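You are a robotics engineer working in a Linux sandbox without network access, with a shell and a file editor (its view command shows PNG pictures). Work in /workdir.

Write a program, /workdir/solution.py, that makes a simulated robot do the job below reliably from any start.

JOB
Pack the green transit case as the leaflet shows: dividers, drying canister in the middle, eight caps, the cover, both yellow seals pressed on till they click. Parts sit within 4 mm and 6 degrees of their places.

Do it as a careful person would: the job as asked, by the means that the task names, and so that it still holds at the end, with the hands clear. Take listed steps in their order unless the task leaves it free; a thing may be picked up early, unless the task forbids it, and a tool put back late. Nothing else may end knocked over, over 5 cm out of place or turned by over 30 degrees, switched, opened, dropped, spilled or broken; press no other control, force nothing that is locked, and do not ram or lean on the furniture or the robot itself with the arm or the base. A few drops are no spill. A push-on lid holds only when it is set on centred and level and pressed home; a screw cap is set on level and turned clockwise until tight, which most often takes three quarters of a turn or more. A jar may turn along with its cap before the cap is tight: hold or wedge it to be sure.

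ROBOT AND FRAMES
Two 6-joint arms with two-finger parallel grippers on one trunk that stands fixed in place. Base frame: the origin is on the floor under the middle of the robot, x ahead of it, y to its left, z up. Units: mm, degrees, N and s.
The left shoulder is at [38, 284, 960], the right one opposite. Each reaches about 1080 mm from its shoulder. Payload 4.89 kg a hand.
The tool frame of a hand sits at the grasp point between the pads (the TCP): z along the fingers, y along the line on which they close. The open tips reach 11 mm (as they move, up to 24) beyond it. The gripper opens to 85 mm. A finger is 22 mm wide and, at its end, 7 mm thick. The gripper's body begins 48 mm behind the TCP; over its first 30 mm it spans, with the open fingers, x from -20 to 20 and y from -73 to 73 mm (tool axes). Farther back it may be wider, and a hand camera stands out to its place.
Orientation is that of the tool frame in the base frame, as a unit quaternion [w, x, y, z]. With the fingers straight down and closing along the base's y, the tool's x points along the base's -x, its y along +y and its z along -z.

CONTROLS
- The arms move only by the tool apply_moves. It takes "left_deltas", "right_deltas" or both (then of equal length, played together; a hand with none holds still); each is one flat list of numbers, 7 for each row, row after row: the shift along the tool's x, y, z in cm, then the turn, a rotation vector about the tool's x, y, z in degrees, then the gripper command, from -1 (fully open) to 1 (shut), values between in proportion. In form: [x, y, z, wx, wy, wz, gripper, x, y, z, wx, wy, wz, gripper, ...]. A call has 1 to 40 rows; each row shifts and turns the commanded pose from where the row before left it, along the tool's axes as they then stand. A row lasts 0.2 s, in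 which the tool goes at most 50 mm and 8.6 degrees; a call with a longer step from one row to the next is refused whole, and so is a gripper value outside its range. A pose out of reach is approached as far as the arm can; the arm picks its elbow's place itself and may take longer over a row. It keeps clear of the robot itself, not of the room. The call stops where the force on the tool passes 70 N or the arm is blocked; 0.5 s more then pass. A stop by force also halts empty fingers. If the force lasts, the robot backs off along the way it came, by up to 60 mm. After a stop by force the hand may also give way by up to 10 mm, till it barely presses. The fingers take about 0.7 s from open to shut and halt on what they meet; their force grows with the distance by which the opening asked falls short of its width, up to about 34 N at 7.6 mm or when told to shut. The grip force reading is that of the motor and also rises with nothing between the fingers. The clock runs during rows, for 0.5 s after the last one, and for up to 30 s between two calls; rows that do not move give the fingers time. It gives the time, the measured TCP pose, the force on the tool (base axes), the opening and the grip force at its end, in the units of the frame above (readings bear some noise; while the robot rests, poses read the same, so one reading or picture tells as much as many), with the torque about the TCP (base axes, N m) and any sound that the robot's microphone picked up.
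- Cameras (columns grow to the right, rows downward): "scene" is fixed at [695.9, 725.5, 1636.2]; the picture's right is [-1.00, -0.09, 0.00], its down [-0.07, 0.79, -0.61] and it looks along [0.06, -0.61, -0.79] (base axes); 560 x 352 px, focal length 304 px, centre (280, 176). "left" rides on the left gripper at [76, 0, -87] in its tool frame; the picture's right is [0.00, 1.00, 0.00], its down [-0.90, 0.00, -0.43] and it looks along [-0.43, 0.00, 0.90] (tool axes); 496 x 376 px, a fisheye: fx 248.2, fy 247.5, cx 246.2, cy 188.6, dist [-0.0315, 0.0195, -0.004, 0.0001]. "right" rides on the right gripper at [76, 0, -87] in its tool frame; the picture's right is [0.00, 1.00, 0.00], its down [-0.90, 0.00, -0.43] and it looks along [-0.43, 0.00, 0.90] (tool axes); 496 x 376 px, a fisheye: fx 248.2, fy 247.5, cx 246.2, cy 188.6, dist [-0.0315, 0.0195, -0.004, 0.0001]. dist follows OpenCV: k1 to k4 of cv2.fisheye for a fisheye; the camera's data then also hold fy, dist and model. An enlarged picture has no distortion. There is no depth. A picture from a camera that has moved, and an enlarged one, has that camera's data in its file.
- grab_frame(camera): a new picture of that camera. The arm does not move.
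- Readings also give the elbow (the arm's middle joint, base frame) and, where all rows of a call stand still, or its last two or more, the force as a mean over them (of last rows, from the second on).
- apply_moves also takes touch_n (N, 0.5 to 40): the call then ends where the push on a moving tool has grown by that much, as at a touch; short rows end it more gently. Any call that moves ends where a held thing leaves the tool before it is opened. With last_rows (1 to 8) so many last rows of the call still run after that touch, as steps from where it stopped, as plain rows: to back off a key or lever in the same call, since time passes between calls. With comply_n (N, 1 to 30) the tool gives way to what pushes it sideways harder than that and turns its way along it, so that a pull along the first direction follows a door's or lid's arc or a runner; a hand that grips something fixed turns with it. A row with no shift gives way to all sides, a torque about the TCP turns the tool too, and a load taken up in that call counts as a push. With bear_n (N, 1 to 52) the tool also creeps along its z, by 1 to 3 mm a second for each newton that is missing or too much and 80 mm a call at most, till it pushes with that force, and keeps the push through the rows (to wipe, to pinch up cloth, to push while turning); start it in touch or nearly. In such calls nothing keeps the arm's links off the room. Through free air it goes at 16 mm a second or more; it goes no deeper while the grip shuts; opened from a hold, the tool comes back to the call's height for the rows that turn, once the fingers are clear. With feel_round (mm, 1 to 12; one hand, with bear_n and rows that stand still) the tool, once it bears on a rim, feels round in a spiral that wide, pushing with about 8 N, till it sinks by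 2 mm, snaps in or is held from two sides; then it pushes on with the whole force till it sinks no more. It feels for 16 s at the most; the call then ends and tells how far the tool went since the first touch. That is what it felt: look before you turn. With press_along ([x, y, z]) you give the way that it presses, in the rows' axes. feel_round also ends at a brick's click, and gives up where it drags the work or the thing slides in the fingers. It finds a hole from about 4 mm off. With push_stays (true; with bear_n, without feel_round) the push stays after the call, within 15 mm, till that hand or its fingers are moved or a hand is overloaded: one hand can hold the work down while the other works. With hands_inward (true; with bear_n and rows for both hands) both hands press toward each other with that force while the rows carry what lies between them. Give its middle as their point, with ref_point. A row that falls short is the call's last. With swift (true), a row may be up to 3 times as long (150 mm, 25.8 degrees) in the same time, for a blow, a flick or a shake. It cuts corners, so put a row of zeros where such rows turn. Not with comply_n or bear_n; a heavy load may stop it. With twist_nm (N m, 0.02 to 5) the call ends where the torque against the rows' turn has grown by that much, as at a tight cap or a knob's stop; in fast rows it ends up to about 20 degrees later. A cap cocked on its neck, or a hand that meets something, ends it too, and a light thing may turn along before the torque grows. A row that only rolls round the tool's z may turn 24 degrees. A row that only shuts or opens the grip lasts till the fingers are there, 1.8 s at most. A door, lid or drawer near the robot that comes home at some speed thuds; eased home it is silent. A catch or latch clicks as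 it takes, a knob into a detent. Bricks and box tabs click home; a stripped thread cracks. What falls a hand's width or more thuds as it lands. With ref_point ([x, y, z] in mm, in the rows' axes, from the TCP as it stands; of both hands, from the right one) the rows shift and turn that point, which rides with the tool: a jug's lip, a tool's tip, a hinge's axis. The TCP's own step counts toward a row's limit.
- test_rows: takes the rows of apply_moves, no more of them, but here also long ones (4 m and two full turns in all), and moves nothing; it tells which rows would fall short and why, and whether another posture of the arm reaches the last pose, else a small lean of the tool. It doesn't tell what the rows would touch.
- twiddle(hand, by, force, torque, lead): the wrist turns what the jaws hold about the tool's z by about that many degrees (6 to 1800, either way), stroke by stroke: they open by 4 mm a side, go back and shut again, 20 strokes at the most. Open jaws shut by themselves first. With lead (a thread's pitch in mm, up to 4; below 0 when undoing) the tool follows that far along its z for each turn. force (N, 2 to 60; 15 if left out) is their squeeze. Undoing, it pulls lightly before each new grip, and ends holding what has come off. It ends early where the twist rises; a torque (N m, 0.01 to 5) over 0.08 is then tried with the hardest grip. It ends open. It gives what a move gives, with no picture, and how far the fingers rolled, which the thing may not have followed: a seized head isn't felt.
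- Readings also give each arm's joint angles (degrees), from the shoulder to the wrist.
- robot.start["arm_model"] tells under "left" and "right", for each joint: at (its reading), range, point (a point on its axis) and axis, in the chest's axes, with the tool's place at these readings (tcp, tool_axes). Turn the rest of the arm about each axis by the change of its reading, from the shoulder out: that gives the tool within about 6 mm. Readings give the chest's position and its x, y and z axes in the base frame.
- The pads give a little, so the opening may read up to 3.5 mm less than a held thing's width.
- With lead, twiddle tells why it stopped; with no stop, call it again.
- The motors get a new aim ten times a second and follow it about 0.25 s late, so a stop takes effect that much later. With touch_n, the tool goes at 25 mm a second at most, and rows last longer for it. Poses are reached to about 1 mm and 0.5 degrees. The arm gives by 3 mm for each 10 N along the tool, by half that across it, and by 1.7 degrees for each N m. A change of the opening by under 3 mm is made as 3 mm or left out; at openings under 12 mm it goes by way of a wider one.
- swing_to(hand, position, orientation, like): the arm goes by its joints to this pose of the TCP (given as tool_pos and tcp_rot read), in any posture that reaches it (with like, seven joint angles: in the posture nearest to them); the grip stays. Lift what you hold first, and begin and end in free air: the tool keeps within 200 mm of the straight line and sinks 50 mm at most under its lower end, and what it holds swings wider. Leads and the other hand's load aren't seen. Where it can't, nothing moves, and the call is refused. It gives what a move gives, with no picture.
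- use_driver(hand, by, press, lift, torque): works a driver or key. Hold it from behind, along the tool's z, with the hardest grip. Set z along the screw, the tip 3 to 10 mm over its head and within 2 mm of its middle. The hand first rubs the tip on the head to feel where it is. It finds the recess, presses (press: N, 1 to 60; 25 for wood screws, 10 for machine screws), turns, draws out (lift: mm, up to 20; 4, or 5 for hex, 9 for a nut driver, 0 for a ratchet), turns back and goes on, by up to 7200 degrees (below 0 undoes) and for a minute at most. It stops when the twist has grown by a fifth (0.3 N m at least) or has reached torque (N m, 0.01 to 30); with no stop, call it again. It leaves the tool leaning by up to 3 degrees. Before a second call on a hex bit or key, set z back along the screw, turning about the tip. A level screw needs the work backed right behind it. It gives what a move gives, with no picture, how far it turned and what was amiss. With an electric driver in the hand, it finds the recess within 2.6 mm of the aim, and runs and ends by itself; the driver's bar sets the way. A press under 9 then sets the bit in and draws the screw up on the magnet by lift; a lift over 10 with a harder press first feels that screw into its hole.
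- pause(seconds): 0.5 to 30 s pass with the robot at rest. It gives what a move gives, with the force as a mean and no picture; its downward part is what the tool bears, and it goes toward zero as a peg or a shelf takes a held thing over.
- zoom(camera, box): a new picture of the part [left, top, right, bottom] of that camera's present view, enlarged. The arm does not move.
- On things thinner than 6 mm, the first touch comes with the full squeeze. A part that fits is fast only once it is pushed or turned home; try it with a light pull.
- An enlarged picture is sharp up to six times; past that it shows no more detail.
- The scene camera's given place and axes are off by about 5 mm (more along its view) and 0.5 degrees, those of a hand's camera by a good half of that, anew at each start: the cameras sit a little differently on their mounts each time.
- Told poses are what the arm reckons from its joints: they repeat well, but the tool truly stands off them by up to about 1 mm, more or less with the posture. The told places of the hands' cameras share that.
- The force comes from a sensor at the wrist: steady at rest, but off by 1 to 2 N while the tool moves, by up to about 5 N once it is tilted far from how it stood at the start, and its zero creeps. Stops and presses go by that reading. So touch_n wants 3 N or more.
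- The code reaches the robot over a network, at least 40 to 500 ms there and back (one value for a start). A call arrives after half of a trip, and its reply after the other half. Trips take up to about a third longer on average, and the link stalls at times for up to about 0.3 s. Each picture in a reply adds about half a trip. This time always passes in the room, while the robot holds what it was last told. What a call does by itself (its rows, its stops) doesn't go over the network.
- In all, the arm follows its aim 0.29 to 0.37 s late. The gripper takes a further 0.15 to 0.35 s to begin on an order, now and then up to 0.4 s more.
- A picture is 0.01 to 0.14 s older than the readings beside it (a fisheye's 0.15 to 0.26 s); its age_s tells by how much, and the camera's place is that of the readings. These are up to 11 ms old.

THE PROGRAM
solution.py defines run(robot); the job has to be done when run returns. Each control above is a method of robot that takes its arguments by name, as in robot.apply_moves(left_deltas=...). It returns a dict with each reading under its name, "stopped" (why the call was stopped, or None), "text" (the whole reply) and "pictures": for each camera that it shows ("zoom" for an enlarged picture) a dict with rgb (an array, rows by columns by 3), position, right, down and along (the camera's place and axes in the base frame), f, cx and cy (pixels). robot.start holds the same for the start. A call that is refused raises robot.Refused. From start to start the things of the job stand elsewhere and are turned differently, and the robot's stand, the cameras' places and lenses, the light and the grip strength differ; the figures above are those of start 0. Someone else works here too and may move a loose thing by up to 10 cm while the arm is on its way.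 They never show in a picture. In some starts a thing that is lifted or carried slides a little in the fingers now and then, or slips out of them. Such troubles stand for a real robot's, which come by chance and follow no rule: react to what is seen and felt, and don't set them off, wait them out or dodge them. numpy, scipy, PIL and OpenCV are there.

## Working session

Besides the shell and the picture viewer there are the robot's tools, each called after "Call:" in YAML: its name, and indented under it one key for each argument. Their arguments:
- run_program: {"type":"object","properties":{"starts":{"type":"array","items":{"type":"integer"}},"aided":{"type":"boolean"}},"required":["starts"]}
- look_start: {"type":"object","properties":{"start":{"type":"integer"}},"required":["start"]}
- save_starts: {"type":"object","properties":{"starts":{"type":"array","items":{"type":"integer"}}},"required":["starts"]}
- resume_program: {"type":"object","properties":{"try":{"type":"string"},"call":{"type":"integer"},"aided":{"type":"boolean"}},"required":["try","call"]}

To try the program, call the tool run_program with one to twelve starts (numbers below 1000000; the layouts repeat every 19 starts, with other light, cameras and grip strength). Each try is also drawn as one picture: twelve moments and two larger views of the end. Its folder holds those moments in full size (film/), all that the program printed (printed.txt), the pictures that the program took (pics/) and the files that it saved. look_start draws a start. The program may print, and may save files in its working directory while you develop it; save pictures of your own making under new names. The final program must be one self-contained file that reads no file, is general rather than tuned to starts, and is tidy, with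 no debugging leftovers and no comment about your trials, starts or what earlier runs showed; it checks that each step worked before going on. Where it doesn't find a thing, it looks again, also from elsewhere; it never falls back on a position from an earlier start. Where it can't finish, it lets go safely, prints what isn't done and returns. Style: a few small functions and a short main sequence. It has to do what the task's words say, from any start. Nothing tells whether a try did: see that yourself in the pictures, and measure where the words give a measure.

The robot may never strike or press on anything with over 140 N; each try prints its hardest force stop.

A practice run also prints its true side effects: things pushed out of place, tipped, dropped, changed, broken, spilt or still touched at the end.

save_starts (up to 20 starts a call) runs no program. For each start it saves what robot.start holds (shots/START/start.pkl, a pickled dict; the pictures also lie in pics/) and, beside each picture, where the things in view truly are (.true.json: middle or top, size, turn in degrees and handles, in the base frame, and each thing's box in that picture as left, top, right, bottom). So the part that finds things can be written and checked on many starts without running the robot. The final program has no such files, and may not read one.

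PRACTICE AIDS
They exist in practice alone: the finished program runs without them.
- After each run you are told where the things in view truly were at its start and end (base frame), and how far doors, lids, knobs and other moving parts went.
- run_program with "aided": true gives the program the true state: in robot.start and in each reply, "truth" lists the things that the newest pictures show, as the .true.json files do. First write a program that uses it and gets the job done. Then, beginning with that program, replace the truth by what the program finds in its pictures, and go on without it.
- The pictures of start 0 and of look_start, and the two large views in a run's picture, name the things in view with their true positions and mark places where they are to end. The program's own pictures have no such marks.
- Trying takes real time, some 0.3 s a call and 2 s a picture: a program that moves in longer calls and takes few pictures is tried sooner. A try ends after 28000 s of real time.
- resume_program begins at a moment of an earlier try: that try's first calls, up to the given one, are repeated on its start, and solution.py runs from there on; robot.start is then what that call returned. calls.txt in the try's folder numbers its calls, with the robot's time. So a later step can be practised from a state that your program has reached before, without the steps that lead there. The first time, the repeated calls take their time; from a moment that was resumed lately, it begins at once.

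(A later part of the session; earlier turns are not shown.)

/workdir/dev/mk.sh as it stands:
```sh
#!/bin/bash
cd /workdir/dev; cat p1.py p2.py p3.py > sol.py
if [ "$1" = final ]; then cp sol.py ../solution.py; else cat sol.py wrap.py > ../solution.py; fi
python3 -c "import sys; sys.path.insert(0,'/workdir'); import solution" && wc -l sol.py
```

Call:
resume_program:
  try: "028_start201"
  call: 406
  aided: true

```text
start 201: the program ran to its end; ended at 955 s after 7 calls; force stops 0; side effects: none; picture: runs/030_start201/film.png
truly, at the start (base frame, mm): transit case middle [778.0, -142.0, 775.0], turned -94.0 degrees; brown divider middle [657.0, 75.0, 767.0], turned -90.0 degrees; brown divider middle [702.0, 75.0, 767.0], turned -90.0 degrees; white divider middle [747.0, 75.0, 767.0], turned -90.0 degrees; white divider middle [792.0, 75.0, 767.0], turned -90.0 degrees; white-banded cap middle [655.0, -210.0, 779.0], turned -25.0 degrees; white-banded cap middle [641.0, -66.0, 779.0], turned 175.0 degrees; white-banded cap middle [933.0, -14.0, 779.0], turned 113.0 degrees; white-banded cap middle [670.0, -544.0, 779.0], turned -131.0 degrees; white-banded cap middle [943.0, -331.0, 779.0], turned -70.0 degrees; white-banded cap middle [948.0, -557.0, 779.0], turned 150.0 degrees; white-banded cap middle [941.0, -89.0, 779.0], turned -112.0 degrees; white-banded cap middle [946.0, -425.0, 779.0], turned 94.0 degrees; drying canister middle [867.0, -525.0, 778.0], turned 35.0 degrees; transit case cover middle [837.0, 284.0, 770.0], turned -25.0 degrees; yellow seal middle [752.0, -443.0, 749.0], turned -116.0 degrees
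truly, at the end (base frame, mm): transit case middle [778.0, -142.0, 775.0], turned -94.0 degrees; brown divider middle [800.0, -144.0, 769.0], turned -94.0 degrees; brown divider middle [755.0, -141.0, 769.0], turned -94.0 degrees; white divider middle [777.0, -165.0, 769.0], turned 176.0 degrees; white divider middle [780.0, -120.0, 769.0], turned 176.0 degrees; white-banded cap middle [737.0, -93.0, 785.0], turned 0.0 degrees; white-banded cap middle [821.0, -190.0, 785.0], turned -79.0 degrees; white-banded cap middle [827.0, -100.0, 785.0], turned 109.0 degrees; white-banded cap middle [730.0, -184.0, 785.0], turned -16.0 degrees; white-banded cap middle [733.0, -138.0, 785.0], turned -61.0 degrees; white-banded cap middle [775.0, -187.0, 785.0], turned -154.0 degrees; white-banded cap middle [782.0, -97.0, 785.0], turned -86.0 degrees; white-banded cap middle [824.0, -145.0, 785.0], turned 119.0 degrees; drying canister middle [778.0, -142.0, 784.0], turned 108.0 degrees; transit case cover middle [778.0, -141.0, 824.0], turned -94.0 degrees; yellow seal middle [785.0, -49.0, 807.0], turned 0.0 degrees
case [778.0, -142.0, 775.0] -94.0 0
brown divider x2: off<=0.8 yaw<=0 tilt<=0 foot 746..746
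white divider x2: off<=0.8 yaw<=0 tilt<=1 foot 746..746
white-banded cap x8: off<=1.2 yaw<=0 tilt<=0 foot 746..746
drying canister x1: off<=0.0 yaw<=0 tilt<=0 foot 746..746
transit case cover x1: off<=1.0 yaw<=0 tilt<=0 foot 794..794
yellow seal x1: off<=0.6 yaw<=0 tilt<=0 foot 798..798
```

Call:
resume_program:
  try: "028_start202"
  call: 365
  aided: true

```text
start 202: the program ran to its end; ended at 866 s after 7 calls; force stops 0; side effects: none; picture: runs/031_start202/film.png
truly, at the start (base frame, mm): transit case middle [817.0, -25.0, 775.0], turned -93.0 degrees; brown divider middle [708.0, 175.0, 767.0], turned -90.0 degrees; brown divider middle [752.0, 175.0, 767.0], turned -90.0 degrees; white divider middle [797.0, 175.0, 767.0], turned -90.0 degrees; white divider middle [842.0, 175.0, 767.0], turned -90.0 degrees; white-banded cap middle [698.0, -109.0, 779.0], turned 116.0 degrees; white-banded cap middle [696.0, -413.0, 779.0], turned 101.0 degrees; white-banded cap middle [687.0, 32.0, 779.0], turned -97.0 degrees; white-banded cap middle [819.0, -409.0, 779.0], turned 65.0 degrees; white-banded cap middle [898.0, -327.0, 779.0], turned -109.0 degrees; white-banded cap middle [960.0, -17.0, 779.0], turned -82.0 degrees; white-banded cap middle [947.0, 75.0, 779.0], turned 74.0 degrees; white-banded cap middle [957.0, -354.0, 779.0], turned -83.0 degrees; drying canister middle [726.0, -520.0, 778.0], turned -12.0 degrees; transit case cover middle [778.0, 402.0, 770.0], turned -166.0 degrees; yellow seal middle [745.0, -351.0, 749.0], turned -42.0 degrees
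truly, at the end (base frame, mm): transit case middle [817.0, -25.0, 775.0], turned -93.0 degrees; brown divider middle [839.0, -26.0, 769.0], turned -93.0 degrees; brown divider middle [794.0, -24.0, 769.0], turned -93.0 degrees; white divider middle [818.0, -2.0, 769.0], turned -4.0 degrees; white divider middle [815.0, -47.0, 769.0], turned -3.0 degrees; white-banded cap middle [865.0, 17.0, 785.0], turned 128.0 degrees; white-banded cap middle [860.0, -72.0, 785.0], turned 127.0 degrees; white-banded cap middle [821.0, 20.0, 785.0], turned -85.0 degrees; white-banded cap middle [816.0, -70.0, 785.0], turned 90.0 degrees; white-banded cap middle [859.0, -29.0, 785.0], turned -35.0 degrees; white-banded cap middle [776.0, 23.0, 785.0], turned -86.0 degrees; white-banded cap middle [771.0, -22.0, 785.0], turned 72.0 degrees; drying canister middle [818.0, -25.0, 784.0], turned 60.0 degrees; transit case cover middle [818.0, -26.0, 824.0], turned 87.0 degrees; yellow seal middle [823.0, 68.0, 807.0], turned -17.0 degrees; yellow seal middle [812.0, -118.0, 807.0], turned -165.0 degrees
case [817.0, -25.0, 775.0] -93.0 0
white-banded cap x8: off<=3.4 yaw<=0 tilt<=0 foot 746..746
brown divider x2: off<=0.6 yaw<=0 tilt<=0 foot 746..746
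white divider x2: off<=0.9 yaw<=1 tilt<=0 foot 746..746
drying canister x1: off<=1.0 yaw<=0 tilt<=0 foot 746..746
transit case cover x1: off<=1.4 yaw<=0 tilt<=0 foot 794..794
yellow seal x2: off<=1.1 yaw<=0 tilt<=0 foot 798..798
```

Call:
resume_program:
  try: "028_start203"
  call: 363
  aided: true

```text
start 203: the program ran to its end; ended at 857 s after 7 calls; force stops 0; side effects: none; picture: runs/032_start203/film.png
truly, at the start (base frame, mm): transit case middle [811.0, -5.0, 775.0], turned -168.0 degrees; brown divider middle [658.0, 175.0, 767.0], turned -90.0 degrees; brown divider middle [703.0, 175.0, 767.0], turned -90.0 degrees; white divider middle [748.0, 175.0, 767.0], turned -90.0 degrees; white divider middle [793.0, 175.0, 767.0], turned -90.0 degrees; white-banded cap middle [651.0, -78.0, 779.0], turned 60.0 degrees; white-banded cap middle [608.0, -208.0, 779.0], turned 110.0 degrees; white-banded cap middle [937.0, -227.0, 779.0], turned 17.0 degrees; white-banded cap middle [932.0, -405.0, 779.0], turned -122.0 degrees; white-banded cap middle [832.0, -437.0, 779.0], turned -162.0 degrees; white-banded cap middle [792.0, -272.0, 785.0], turned -90.0 degrees; white-banded cap middle [906.0, -139.0, 779.0], turned 149.0 degrees; white-banded cap middle [945.0, -319.0, 779.0], turned -176.0 degrees; drying canister middle [661.0, -430.0, 778.0], turned 26.0 degrees; transit case cover middle [794.0, 333.0, 770.0], turned 3.0 degrees; yellow seal middle [753.0, -434.0, 749.0], turned 167.0 degrees
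truly, at the end (base frame, mm): transit case middle [811.0, -5.0, 775.0], turned -168.0 degrees; brown divider middle [816.0, -27.0, 769.0], turned 12.0 degrees; brown divider middle [806.0, 17.0, 769.0], turned 12.0 degrees; white divider middle [789.0, -9.0, 769.0], turned 102.0 degrees; white divider middle [833.0, 0.0, 769.0], turned -78.0 degrees; white-banded cap middle [855.0, 5.0, 785.0], turned 58.0 degrees; white-banded cap middle [822.0, -49.0, 785.0], turned 47.0 degrees; white-banded cap middle [865.0, -39.0, 785.0], turned 29.0 degrees; white-banded cap middle [767.0, -15.0, 785.0], turned -80.0 degrees; white-banded cap middle [777.0, -58.0, 785.0], turned -120.0 degrees; white-banded cap middle [801.0, 40.0, 785.0], turned -154.0 degrees; white-banded cap middle [846.0, 49.0, 785.0], turned 161.0 degrees; white-banded cap middle [757.0, 30.0, 785.0], turned -149.0 degrees; drying canister middle [810.0, -4.0, 784.0], turned 38.0 degrees; transit case cover middle [812.0, -6.0, 824.0], turned 13.0 degrees; yellow seal middle [720.0, -25.0, 807.0], turned -166.0 degrees
case [811.0, -5.0, 775.0] -168.0 0
brown divider x2: off<=0.3 yaw<=0 tilt<=0 foot 746..746
white divider x2: off<=0.7 yaw<=0 tilt<=0 foot 746..746
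white-banded cap x8: off<=1.6 yaw<=0 tilt<=0 foot 746..746
drying canister x1: off<=1.4 yaw<=0 tilt<=0 foot 746..746
transit case cover x1: off<=1.4 yaw<=1 tilt<=0 foot 794..794
yellow seal x1: off<=0.7 yaw<=0 tilt<=0 foot 798..798
```

Call:
resume_program:
  try: "028_start204"
  call: 363
  aided: true

```text
start 204: the program ran to its end; ended at 779 s after 7 calls; force stops 0; side effects: none; picture: runs/033_start204/film.png
truly, at the start (base frame, mm): transit case middle [795.0, -102.0, 775.0], turned -14.0 degrees; brown divider middle [708.0, 125.0, 767.0], turned -90.0 degrees; brown divider middle [752.0, 125.0, 767.0], turned -90.0 degrees; white divider middle [797.0, 125.0, 767.0], turned -90.0 degrees; white divider middle [842.0, 125.0, 767.0], turned -90.0 degrees; white-banded cap middle [654.0, -261.0, 779.0], turned 85.0 degrees; white-banded cap middle [680.0, -469.0, 779.0], turned -126.0 degrees; white-banded cap middle [812.0, -413.0, 779.0], turned -134.0 degrees; white-banded cap middle [1032.0, -425.0, 779.0], turned 41.0 degrees; white-banded cap middle [842.0, -258.0, 785.0], turned -90.0 degrees; white-banded cap middle [936.0, -417.0, 779.0], turned 12.0 degrees; white-banded cap middle [1002.0, -256.0, 779.0], turned 163.0 degrees; white-banded cap middle [1042.0, -347.0, 779.0], turned 155.0 degrees; drying canister middle [758.0, -510.0, 778.0], turned 68.0 degrees; transit case cover middle [799.0, 324.0, 770.0], turned 163.0 degrees; yellow seal middle [872.0, -416.0, 749.0], turned 26.0 degrees
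truly, at the end (base frame, mm): transit case middle [795.0, -102.0, 775.0], turned -14.0 degrees; brown divider middle [800.0, -80.0, 769.0], turned -15.0 degrees; brown divider middle [789.0, -124.0, 769.0], turned -14.0 degrees; white divider middle [773.0, -96.0, 769.0], turned -104.0 degrees; white divider middle [817.0, -108.0, 769.0], turned -104.0 degrees; white-banded cap middle [753.0, -91.0, 785.0], turned 117.0 degrees; white-banded cap middle [839.0, -113.0, 785.0], turned 177.0 degrees; white-banded cap middle [784.0, -146.0, 785.0], turned -73.0 degrees; white-banded cap middle [741.0, -135.0, 785.0], turned -74.0 degrees; drying canister middle [795.0, -102.0, 784.0], turned 160.0 degrees; transit case cover middle [795.0, -101.0, 824.0], turned 166.0 degrees; yellow seal middle [705.0, -79.0, 807.0], turned 12.0 degrees; yellow seal middle [885.0, -125.0, 807.0], turned -169.0 degrees
case [795.0, -102.0, 775.0] -14.0 0
white-banded cap x8: off<=1.7 yaw<=0 tilt<=0 foot 746..746
brown divider x2: off<=0.6 yaw<=1 tilt<=0 foot 746..746
white divider x2: off<=0.6 yaw<=0 tilt<=1 foot 746..746
drying canister x1: off<=0.0 yaw<=0 tilt<=0 foot 746..746
transit case cover x1: off<=1.0 yaw<=0 tilt<=0 foot 794..794
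yellow seal x2: off<=0.6 yaw<=0 tilt<=0 foot 798..798
```

Call:
resume_program:
  try: "028_start205"
  call: 375
  aided: true

```text
start 205: the program ran to its end; ended at 832 s after 7 calls; force stops 0; side effects: none; picture: runs/034_start205/film.png
truly, at the start (base frame, mm): transit case middle [894.0, -30.0, 775.0], turned 105.0 degrees; brown divider middle [707.0, 175.0, 767.0], turned -90.0 degrees; brown divider middle [752.0, 175.0, 767.0], turned -90.0 degrees; white divider middle [797.0, 175.0, 767.0], turned -90.0 degrees; white divider middle [842.0, 175.0, 767.0], turned -90.0 degrees; white-banded cap middle [758.0, -75.0, 779.0], turned 134.0 degrees; white-banded cap middle [702.0, 41.0, 779.0], turned 173.0 degrees; white-banded cap middle [678.0, -26.0, 779.0], turned -50.0 degrees; white-banded cap middle [731.0, -440.0, 779.0], turned 8.0 degrees; white-banded cap middle [825.0, -207.0, 785.0], turned -89.0 degrees; white-banded cap middle [989.0, -437.0, 779.0], turned 140.0 degrees; white-banded cap middle [1016.0, -286.0, 779.0], turned 154.0 degrees; white-banded cap middle [890.0, -268.0, 785.0], turned -89.0 degrees; drying canister middle [760.0, -352.0, 778.0], turned 30.0 degrees; transit case cover middle [894.0, 381.0, 770.0], turned -159.0 degrees; yellow seal middle [922.0, -398.0, 749.0], turned 175.0 degrees
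truly, at the end (base frame, mm): transit case middle [894.0, -30.0, 775.0], turned 105.0 degrees; brown divider middle [915.0, -25.0, 769.0], turned -75.0 degrees; brown divider middle [872.0, -36.0, 769.0], turned -75.0 degrees; white divider middle [899.0, -52.0, 769.0], turned 15.0 degrees; white divider middle [888.0, -8.0, 769.0], turned 15.0 degrees; white-banded cap middle [839.0, 1.0, 785.0], turned 133.0 degrees; white-banded cap middle [927.0, 26.0, 785.0], turned 173.0 degrees; white-banded cap middle [850.0, -42.0, 785.0], turned -50.0 degrees; white-banded cap middle [948.0, -63.0, 785.0], turned -52.0 degrees; white-banded cap middle [883.0, 13.0, 785.0], turned -74.0 degrees; white-banded cap middle [906.0, -73.0, 785.0], turned 171.0 degrees; white-banded cap middle [938.0, -19.0, 785.0], turned -164.0 degrees; drying canister middle [893.0, -30.0, 784.0], turned -45.0 degrees; transit case cover middle [893.0, -31.0, 824.0], turned 104.0 degrees; yellow seal middle [917.0, -120.0, 807.0], turned -79.0 degrees; yellow seal middle [870.0, 60.0, 807.0], turned -87.0 degrees
case [894.0, -30.0, 775.0] 105.0 0
white-banded cap x8: off<=2.1 yaw<=0 tilt<=0 foot 746..746
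brown divider x2: off<=1.1 yaw<=0 tilt<=0 foot 746..746
white divider x2: off<=0.9 yaw<=0 tilt<=0 foot 746..746
drying canister x1: off<=1.0 yaw<=0 tilt<=0 foot 746..746
transit case cover x1: off<=1.4 yaw<=1 tilt<=0 foot 794..794
yellow seal x2: off<=1.1 yaw<=0 tilt<=0 foot 798..798
```

Call:
resume_program:
  try: "028_start206"
  call: 396
  aided: true

```text
start 206: the program ran to its end; ended at 967 s after 7 calls; force stops 0; side effects: none; picture: runs/035_start206/film.png
truly, at the start (base frame, mm): transit case middle [835.0, -30.0, 775.0], turned -90.0 degrees; brown divider middle [708.0, 175.0, 767.0], turned -90.0 degrees; brown divider middle [752.0, 175.0, 767.0], turned -90.0 degrees; white divider middle [797.0, 175.0, 767.0], turned -90.0 degrees; white divider middle [842.0, 175.0, 767.0], turned -90.0 degrees; white-banded cap middle [701.0, 7.0, 779.0], turned -46.0 degrees; white-banded cap middle [690.0, -152.0, 779.0], turned -73.0 degrees; white-banded cap middle [689.0, -65.0, 779.0], turned 88.0 degrees; white-banded cap middle [991.0, -133.0, 779.0], turned 48.0 degrees; white-banded cap middle [818.0, -208.0, 785.0], turned -89.0 degrees; white-banded cap middle [819.0, -271.0, 785.0], turned -89.0 degrees; white-banded cap middle [1023.0, 8.0, 779.0], turned 168.0 degrees; white-banded cap middle [1056.0, -336.0, 779.0], turned -1.0 degrees; drying canister middle [885.0, -354.0, 778.0], turned -159.0 degrees; transit case cover middle [926.0, 371.0, 770.0], turned 18.0 degrees; yellow seal middle [739.0, -391.0, 749.0], turned -103.0 degrees
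truly, at the end (base frame, mm): transit case middle [835.0, -30.0, 775.0], turned -90.0 degrees; brown divider middle [857.0, -30.0, 769.0], turned -90.0 degrees; brown divider middle [812.0, -30.0, 769.0], turned -90.0 degrees; white divider middle [834.0, -52.0, 769.0], turned 0.0 degrees; white divider middle [834.0, -7.0, 769.0], turned -180.0 degrees; white-banded cap middle [790.0, 15.0, 785.0], turned -31.0 degrees; white-banded cap middle [881.0, -30.0, 785.0], turned 32.0 degrees; white-banded cap middle [834.0, 16.0, 785.0], turned 88.0 degrees; white-banded cap middle [792.0, -29.0, 785.0], turned 49.0 degrees; white-banded cap middle [882.0, 15.0, 785.0], turned -74.0 degrees; white-banded cap middle [835.0, -76.0, 785.0], turned -164.0 degrees; white-banded cap middle [790.0, -75.0, 785.0], turned -178.0 degrees; drying canister middle [835.0, -29.0, 784.0], turned -129.0 degrees; transit case cover middle [835.0, -31.0, 824.0], turned -90.0 degrees; yellow seal middle [835.0, -123.0, 807.0], turned 159.0 degrees; yellow seal middle [835.0, 63.0, 807.0], turned 60.0 degrees
case [835.0, -30.0, 775.0] -90.0 0
white-banded cap x8: off<=2.2 yaw<=0 tilt<=0 foot 746..746
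brown divider x2: off<=0.5 yaw<=0 tilt<=0 foot 746..746
white divider x2: off<=1.1 yaw<=0 tilt<=0 foot 746..746
drying canister x1: off<=1.0 yaw<=0 tilt<=0 foot 746..746
transit case cover x1: off<=1.0 yaw<=0 tilt<=0 foot 794..794
yellow seal x2: off<=0.0 yaw<=0 tilt<=0 foot 798..798
```

Call:
resume_program:
  try: "028_start208"
  call: 363
  aided: true

```text
start 208: the program ran to its end; ended at 912 s after 7 calls; force stops 0; side effects: none; picture: runs/036_start208/film.png
truly, at the start (base frame, mm): transit case middle [836.0, -32.0, 775.0], turned -94.0 degrees; brown divider middle [707.0, 175.0, 767.0], turned -90.0 degrees; brown divider middle [752.0, 175.0, 767.0], turned -90.0 degrees; white divider middle [797.0, 175.0, 767.0], turned -90.0 degrees; white divider middle [842.0, 175.0, 767.0], turned -90.0 degrees; white-banded cap middle [686.0, -134.0, 779.0], turned 23.0 degrees; white-banded cap middle [695.0, 14.0, 779.0], turned -153.0 degrees; white-banded cap middle [758.0, -243.0, 785.0], turned -89.0 degrees; white-banded cap middle [711.0, -496.0, 779.0], turned -47.0 degrees; white-banded cap middle [980.0, 10.0, 779.0], turned -153.0 degrees; white-banded cap middle [955.0, -132.0, 779.0], turned -21.0 degrees; white-banded cap middle [975.0, -351.0, 779.0], turned -2.0 degrees; white-banded cap middle [885.0, -303.0, 785.0], turned -89.0 degrees; drying canister middle [969.0, -421.0, 778.0], turned 164.0 degrees; transit case cover middle [889.0, 393.0, 770.0], turned -136.0 degrees; yellow seal middle [828.0, -398.0, 749.0], turned 41.0 degrees
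truly, at the end (base frame, mm): transit case middle [836.0, -32.0, 775.0], turned -94.0 degrees; brown divider middle [859.0, -33.0, 769.0], turned -94.0 degrees; brown divider middle [814.0, -31.0, 769.0], turned -94.0 degrees; white divider middle [834.0, -54.0, 769.0], turned -3.0 degrees; white divider middle [838.0, -9.0, 769.0], turned -3.0 degrees; white-banded cap middle [792.0, -29.0, 785.0], turned 37.0 degrees; white-banded cap middle [795.0, 15.0, 785.0], turned -143.0 degrees; white-banded cap middle [881.0, -35.0, 785.0], turned -63.0 degrees; white-banded cap middle [877.0, -81.0, 785.0], turned 54.0 degrees; white-banded cap middle [841.0, 11.0, 785.0], turned -158.0 degrees; white-banded cap middle [884.0, 11.0, 785.0], turned -15.0 degrees; white-banded cap middle [834.0, -77.0, 785.0], turned 9.0 degrees; white-banded cap middle [788.0, -75.0, 785.0], turned 177.0 degrees; drying canister middle [835.0, -32.0, 784.0], turned -171.0 degrees; transit case cover middle [837.0, -33.0, 824.0], turned -94.0 degrees; yellow seal middle [842.0, 60.0, 807.0], turned 143.0 degrees
case [836.0, -32.0, 775.0] -94.0 0
brown divider x2: off<=0.8 yaw<=0 tilt<=0 foot 746..746
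white divider x2: off<=0.7 yaw<=1 tilt<=0 foot 746..746
white-banded cap x8: off<=2.7 yaw<=0 tilt<=0 foot 746..746
drying canister x1: off<=1.0 yaw<=0 tilt<=0 foot 746..746
transit case cover x1: off<=1.4 yaw<=0 tilt<=0 foot 794..794
yellow seal x1: off<=0.9 yaw<=0 tilt<=0 foot 798..798
```

Call:
resume_program:
  try: "028_start209"
  call: 366
  aided: true

```text
start 209: the program ran to its end; ended at 748 s after 7 calls; force stops 0; side effects: none; picture: runs/037_start209/film.png
truly, at the start (base frame, mm): transit case middle [791.0, -23.0, 775.0], turned 77.0 degrees; brown divider middle [658.0, 175.0, 767.0], turned -90.0 degrees; brown divider middle [703.0, 175.0, 767.0], turned -90.0 degrees; white divider middle [748.0, 175.0, 767.0], turned -90.0 degrees; white divider middle [793.0, 175.0, 767.0], turned -90.0 degrees; white-banded cap middle [659.0, -20.0, 779.0], turned 171.0 degrees; white-banded cap middle [631.0, -134.0, 779.0], turned -77.0 degrees; white-banded cap middle [892.0, -448.0, 779.0], turned -19.0 degrees; white-banded cap middle [649.0, -472.0, 779.0], turned 95.0 degrees; white-banded cap middle [846.0, -362.0, 779.0], turned -23.0 degrees; white-banded cap middle [792.0, -272.0, 785.0], turned -90.0 degrees; white-banded cap middle [1006.0, -311.0, 779.0], turned 44.0 degrees; white-banded cap middle [925.0, -245.0, 779.0], turned -126.0 degrees; drying canister middle [659.0, -357.0, 778.0], turned 6.0 degrees; transit case cover middle [735.0, 427.0, 770.0], turned 106.0 degrees; yellow seal middle [915.0, -134.0, 749.0], turned -173.0 degrees
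truly, at the end (base frame, mm): transit case middle [791.0, -23.0, 775.0], turned 77.0 degrees; brown divider middle [813.0, -28.0, 769.0], turned -103.0 degrees; brown divider middle [769.0, -17.0, 769.0], turned -103.0 degrees; white divider middle [786.0, -45.0, 769.0], turned -14.0 degrees; white divider middle [797.0, 0.0, 769.0], turned -13.0 degrees; white-banded cap middle [758.0, 33.0, 785.0], turned 158.0 degrees; white-banded cap middle [802.0, 22.0, 785.0], turned -46.0 degrees; white-banded cap middle [781.0, -66.0, 785.0], turned 28.0 degrees; white-banded cap middle [825.0, -77.0, 785.0], turned 122.0 degrees; white-banded cap middle [836.0, -33.0, 785.0], turned 8.0 degrees; white-banded cap middle [845.0, 11.0, 785.0], turned -148.0 degrees; drying canister middle [792.0, -21.0, 784.0], turned -37.0 degrees; transit case cover middle [791.0, -23.0, 824.0], turned -103.0 degrees; yellow seal middle [769.0, -113.0, 807.0], turned -16.0 degrees
case [791.0, -23.0, 775.0] 77.0 0
white-banded cap x8: off<=2.2 yaw<=0 tilt<=0 foot 746..746
brown divider x2: off<=0.9 yaw<=0 tilt<=0 foot 746..746
white divider x2: off<=1.4 yaw<=1 tilt<=0 foot 746..746
drying canister x1: off<=2.2 yaw<=0 tilt<=0 foot 746..746
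transit case cover x1: off<=0.0 yaw<=0 tilt<=0 foot 794..794
yellow seal x2: off<=1.2 yaw<=0 tilt<=0 foot 798..798
```

Call:
resume_program:
  try: "028_start211"
  call: 370
  aided: true

```text
start 211: the program ran to its end; ended at 956 s after 7 calls; force stops 0; side effects: none; picture: runs/038_start211/film.png
truly, at the start (base frame, mm): transit case middle [856.0, -99.0, 775.0], turned -92.0 degrees; brown divider middle [707.0, 125.0, 767.0], turned -90.0 degrees; brown divider middle [752.0, 125.0, 767.0], turned -90.0 degrees; white divider middle [797.0, 125.0, 767.0], turned -90.0 degrees; white divider middle [842.0, 125.0, 767.0], turned -90.0 degrees; white-banded cap middle [646.0, -283.0, 779.0], turned -32.0 degrees; white-banded cap middle [723.0, -85.0, 779.0], turned 36.0 degrees; white-banded cap middle [852.0, -476.0, 779.0], turned 81.0 degrees; white-banded cap middle [719.0, -509.0, 779.0], turned 112.0 degrees; white-banded cap middle [740.0, -402.0, 779.0], turned -17.0 degrees; white-banded cap middle [994.0, -429.0, 779.0], turned -178.0 degrees; white-banded cap middle [1015.0, -18.0, 779.0], turned -113.0 degrees; white-banded cap middle [907.0, -260.0, 785.0], turned -174.0 degrees; drying canister middle [1017.0, -219.0, 778.0], turned 149.0 degrees; transit case cover middle [844.0, 354.0, 770.0], turned -60.0 degrees; yellow seal middle [911.0, -418.0, 749.0], turned -10.0 degrees
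truly, at the end (base frame, mm): transit case middle [857.0, -99.0, 775.0], turned -92.0 degrees; brown divider middle [879.0, -100.0, 769.0], turned 88.0 degrees; brown divider middle [834.0, -98.0, 769.0], turned -92.0 degrees; white divider middle [856.0, -122.0, 769.0], turned 178.0 degrees; white divider middle [857.0, -76.0, 769.0], turned -2.0 degrees; white-banded cap middle [812.0, -97.0, 785.0], turned -49.0 degrees; white-banded cap middle [812.0, -51.0, 785.0], turned 19.0 degrees; white-banded cap middle [854.0, -143.0, 785.0], turned 139.0 degrees; white-banded cap middle [899.0, -146.0, 785.0], turned -159.0 degrees; white-banded cap middle [901.0, -100.0, 785.0], turned 56.0 degrees; white-banded cap middle [812.0, -142.0, 785.0], turned -150.0 degrees; white-banded cap middle [904.0, -55.0, 785.0], turned -85.0 degrees; white-banded cap middle [859.0, -54.0, 785.0], turned -160.0 degrees; drying canister middle [855.0, -99.0, 784.0], turned 162.0 degrees; transit case cover middle [857.0, -99.0, 824.0], turned -92.0 degrees; yellow seal middle [854.0, -192.0, 807.0], turned 96.0 degrees
case [857.0, -99.0, 775.0] -92.0 0
brown divider x2: off<=0.6 yaw<=0 tilt<=0 foot 746..746
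white divider x2: off<=0.9 yaw<=0 tilt<=0 foot 746..746
white-banded cap x8: off<=2.2 yaw<=0 tilt<=0 foot 746..746
drying canister x1: off<=2.0 yaw<=0 tilt<=0 foot 746..746
transit case cover x1: off<=0.0 yaw<=0 tilt<=0 foot 794..794
yellow seal x1: off<=0.3 yaw<=0 tilt<=0 foot 798..798
```

Call:
resume_program:
  try: "028_start212"
  call: 425
  aided: true

```text
start 212: the program ran to its end; ended at 1017 s after 7 calls; force stops 0; side effects: none; picture: runs/039_start212/film.png
truly, at the start (base frame, mm): transit case middle [756.0, -79.0, 775.0], turned -79.0 degrees; brown divider middle [658.0, 125.0, 767.0], turned -90.0 degrees; brown divider middle [703.0, 125.0, 767.0], turned -90.0 degrees; white divider middle [748.0, 125.0, 767.0], turned -90.0 degrees; white divider middle [793.0, 125.0, 767.0], turned -90.0 degrees; white-banded cap middle [626.0, -38.0, 779.0], turned 129.0 degrees; white-banded cap middle [612.0, -117.0, 779.0], turned 171.0 degrees; white-banded cap middle [759.0, -427.0, 779.0], turned -128.0 degrees; white-banded cap middle [643.0, -431.0, 779.0], turned 49.0 degrees; white-banded cap middle [928.0, -47.0, 779.0], turned 131.0 degrees; white-banded cap middle [867.0, -429.0, 779.0], turned -83.0 degrees; white-banded cap middle [942.0, -167.0, 779.0], turned 55.0 degrees; white-banded cap middle [855.0, -322.0, 785.0], turned -90.0 degrees; drying canister middle [780.0, -562.0, 778.0], turned -36.0 degrees; transit case cover middle [756.0, 349.0, 770.0], turned 44.0 degrees; yellow seal middle [760.0, -502.0, 749.0], turned -57.0 degrees
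truly, at the end (base frame, mm): transit case middle [756.0, -79.0, 775.0], turned -79.0 degrees; brown divider middle [777.0, -73.0, 769.0], turned -79.0 degrees; brown divider middle [733.0, -82.0, 769.0], turned -79.0 degrees; white divider middle [751.0, -55.0, 769.0], turned 12.0 degrees; white divider middle [759.0, -100.0, 769.0], turned 11.0 degrees; white-banded cap middle [702.0, -42.0, 785.0], turned 154.0 degrees; white-banded cap middle [746.0, -34.0, 785.0], turned 167.0 degrees; white-banded cap middle [720.0, -132.0, 785.0], turned -88.0 degrees; white-banded cap middle [809.0, -114.0, 785.0], turned 45.0 degrees; white-banded cap middle [792.0, -26.0, 785.0], turned 138.0 degrees; white-banded cap middle [765.0, -123.0, 785.0], turned -42.0 degrees; white-banded cap middle [800.0, -69.0, 785.0], turned 159.0 degrees; drying canister middle [755.0, -78.0, 784.0], turned 51.0 degrees; transit case cover middle [756.0, -79.0, 824.0], turned -79.0 degrees; yellow seal middle [773.0, -170.0, 807.0], turned -120.0 degrees; yellow seal middle [738.0, 13.0, 807.0], turned -59.0 degrees
case [756.0, -79.0, 775.0] -79.0 0
white-banded cap x8: off<=1.9 yaw<=0 tilt<=0 foot 746..746
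brown divider x2: off<=2.0 yaw<=0 tilt<=0 foot 746..746
white divider x2: off<=2.0 yaw<=1 tilt<=0 foot 746..746
drying canister x1: off<=1.4 yaw<=0 tilt<=0 foot 746..746
transit case cover x1: off<=0.0 yaw<=0 tilt<=0 foot 794..794
yellow seal x2: off<=0.8 yaw<=0 tilt<=0 foot 798..798
```

```bash
cd /workdir/dev && ./mk.sh final && cmp /workdir/solution.py /workdir/runs/028_start207/solution.py && echo "final restored, identical to batch 028"; cd /workdir; python3 - <<'E'
import glob, cv2, numpy as np
rows=[]
for r in ['030_start201','032_start203','036_start208','038_start211']:
    f=sorted(glob.glob(f'runs/{r}/pics/*.png'))
    hands=[x for x in f if 'scene' not in x][-2:]
    print(r,hands)
    ims=[cv2.resize(cv2.imread(x)[30:290,100:400],None,fx=1.5,fy=1.5,interpolation=cv2.INTER_CUBIC) for x in hands]
    for im in ims: cv2.putText(im,r[-3:],(8,28),0,0.9,(0,0,255),2)
    rows.append(np.hstack(ims))
cv2.imwrite('dev/seals_check.png',np.vstack([np.hstack(rows[:2]),np.hstack(rows[2:])]))
E
```

```text
1166 sol.py
final restored, identical to batch 028
030_start201 ['runs/030_start201/pics/457_right.png', 'runs/030_start201/pics/459_right.png']
032_start203 ['runs/032_start203/pics/414_right.png', 'runs/032_start203/pics/416_right.png']
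036_start208 ['runs/036_start208/pics/412_right.png', 'runs/036_start208/pics/414_right.png']
038_start211 ['runs/038_start211/pics/419_right.png', 'runs/038_start211/pics/421_right.png']
```

View /workdir/dev/seals_check.png

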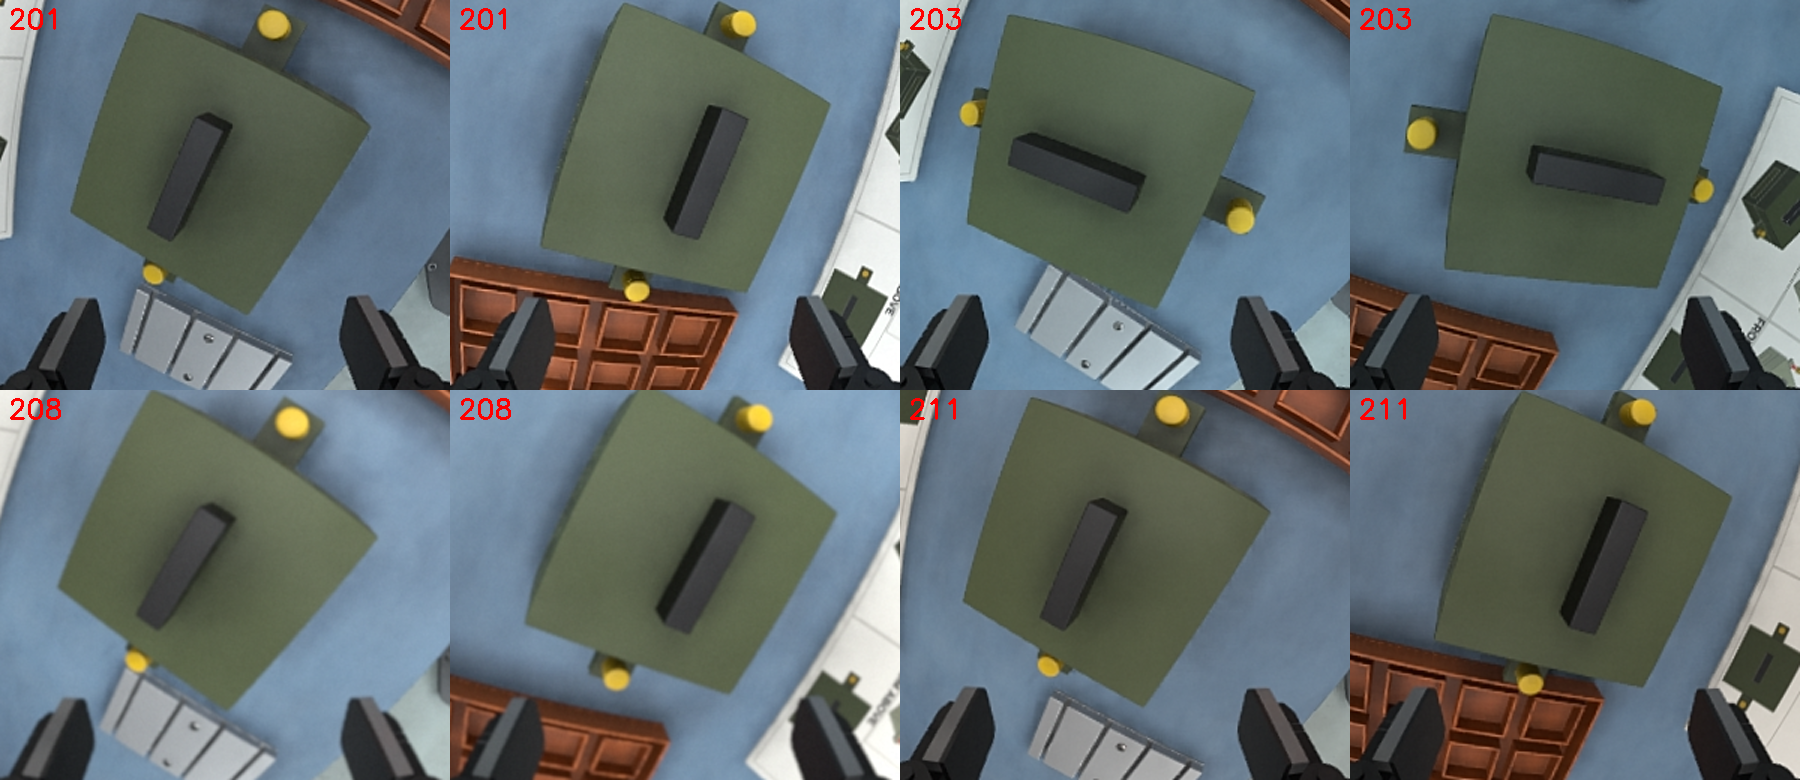

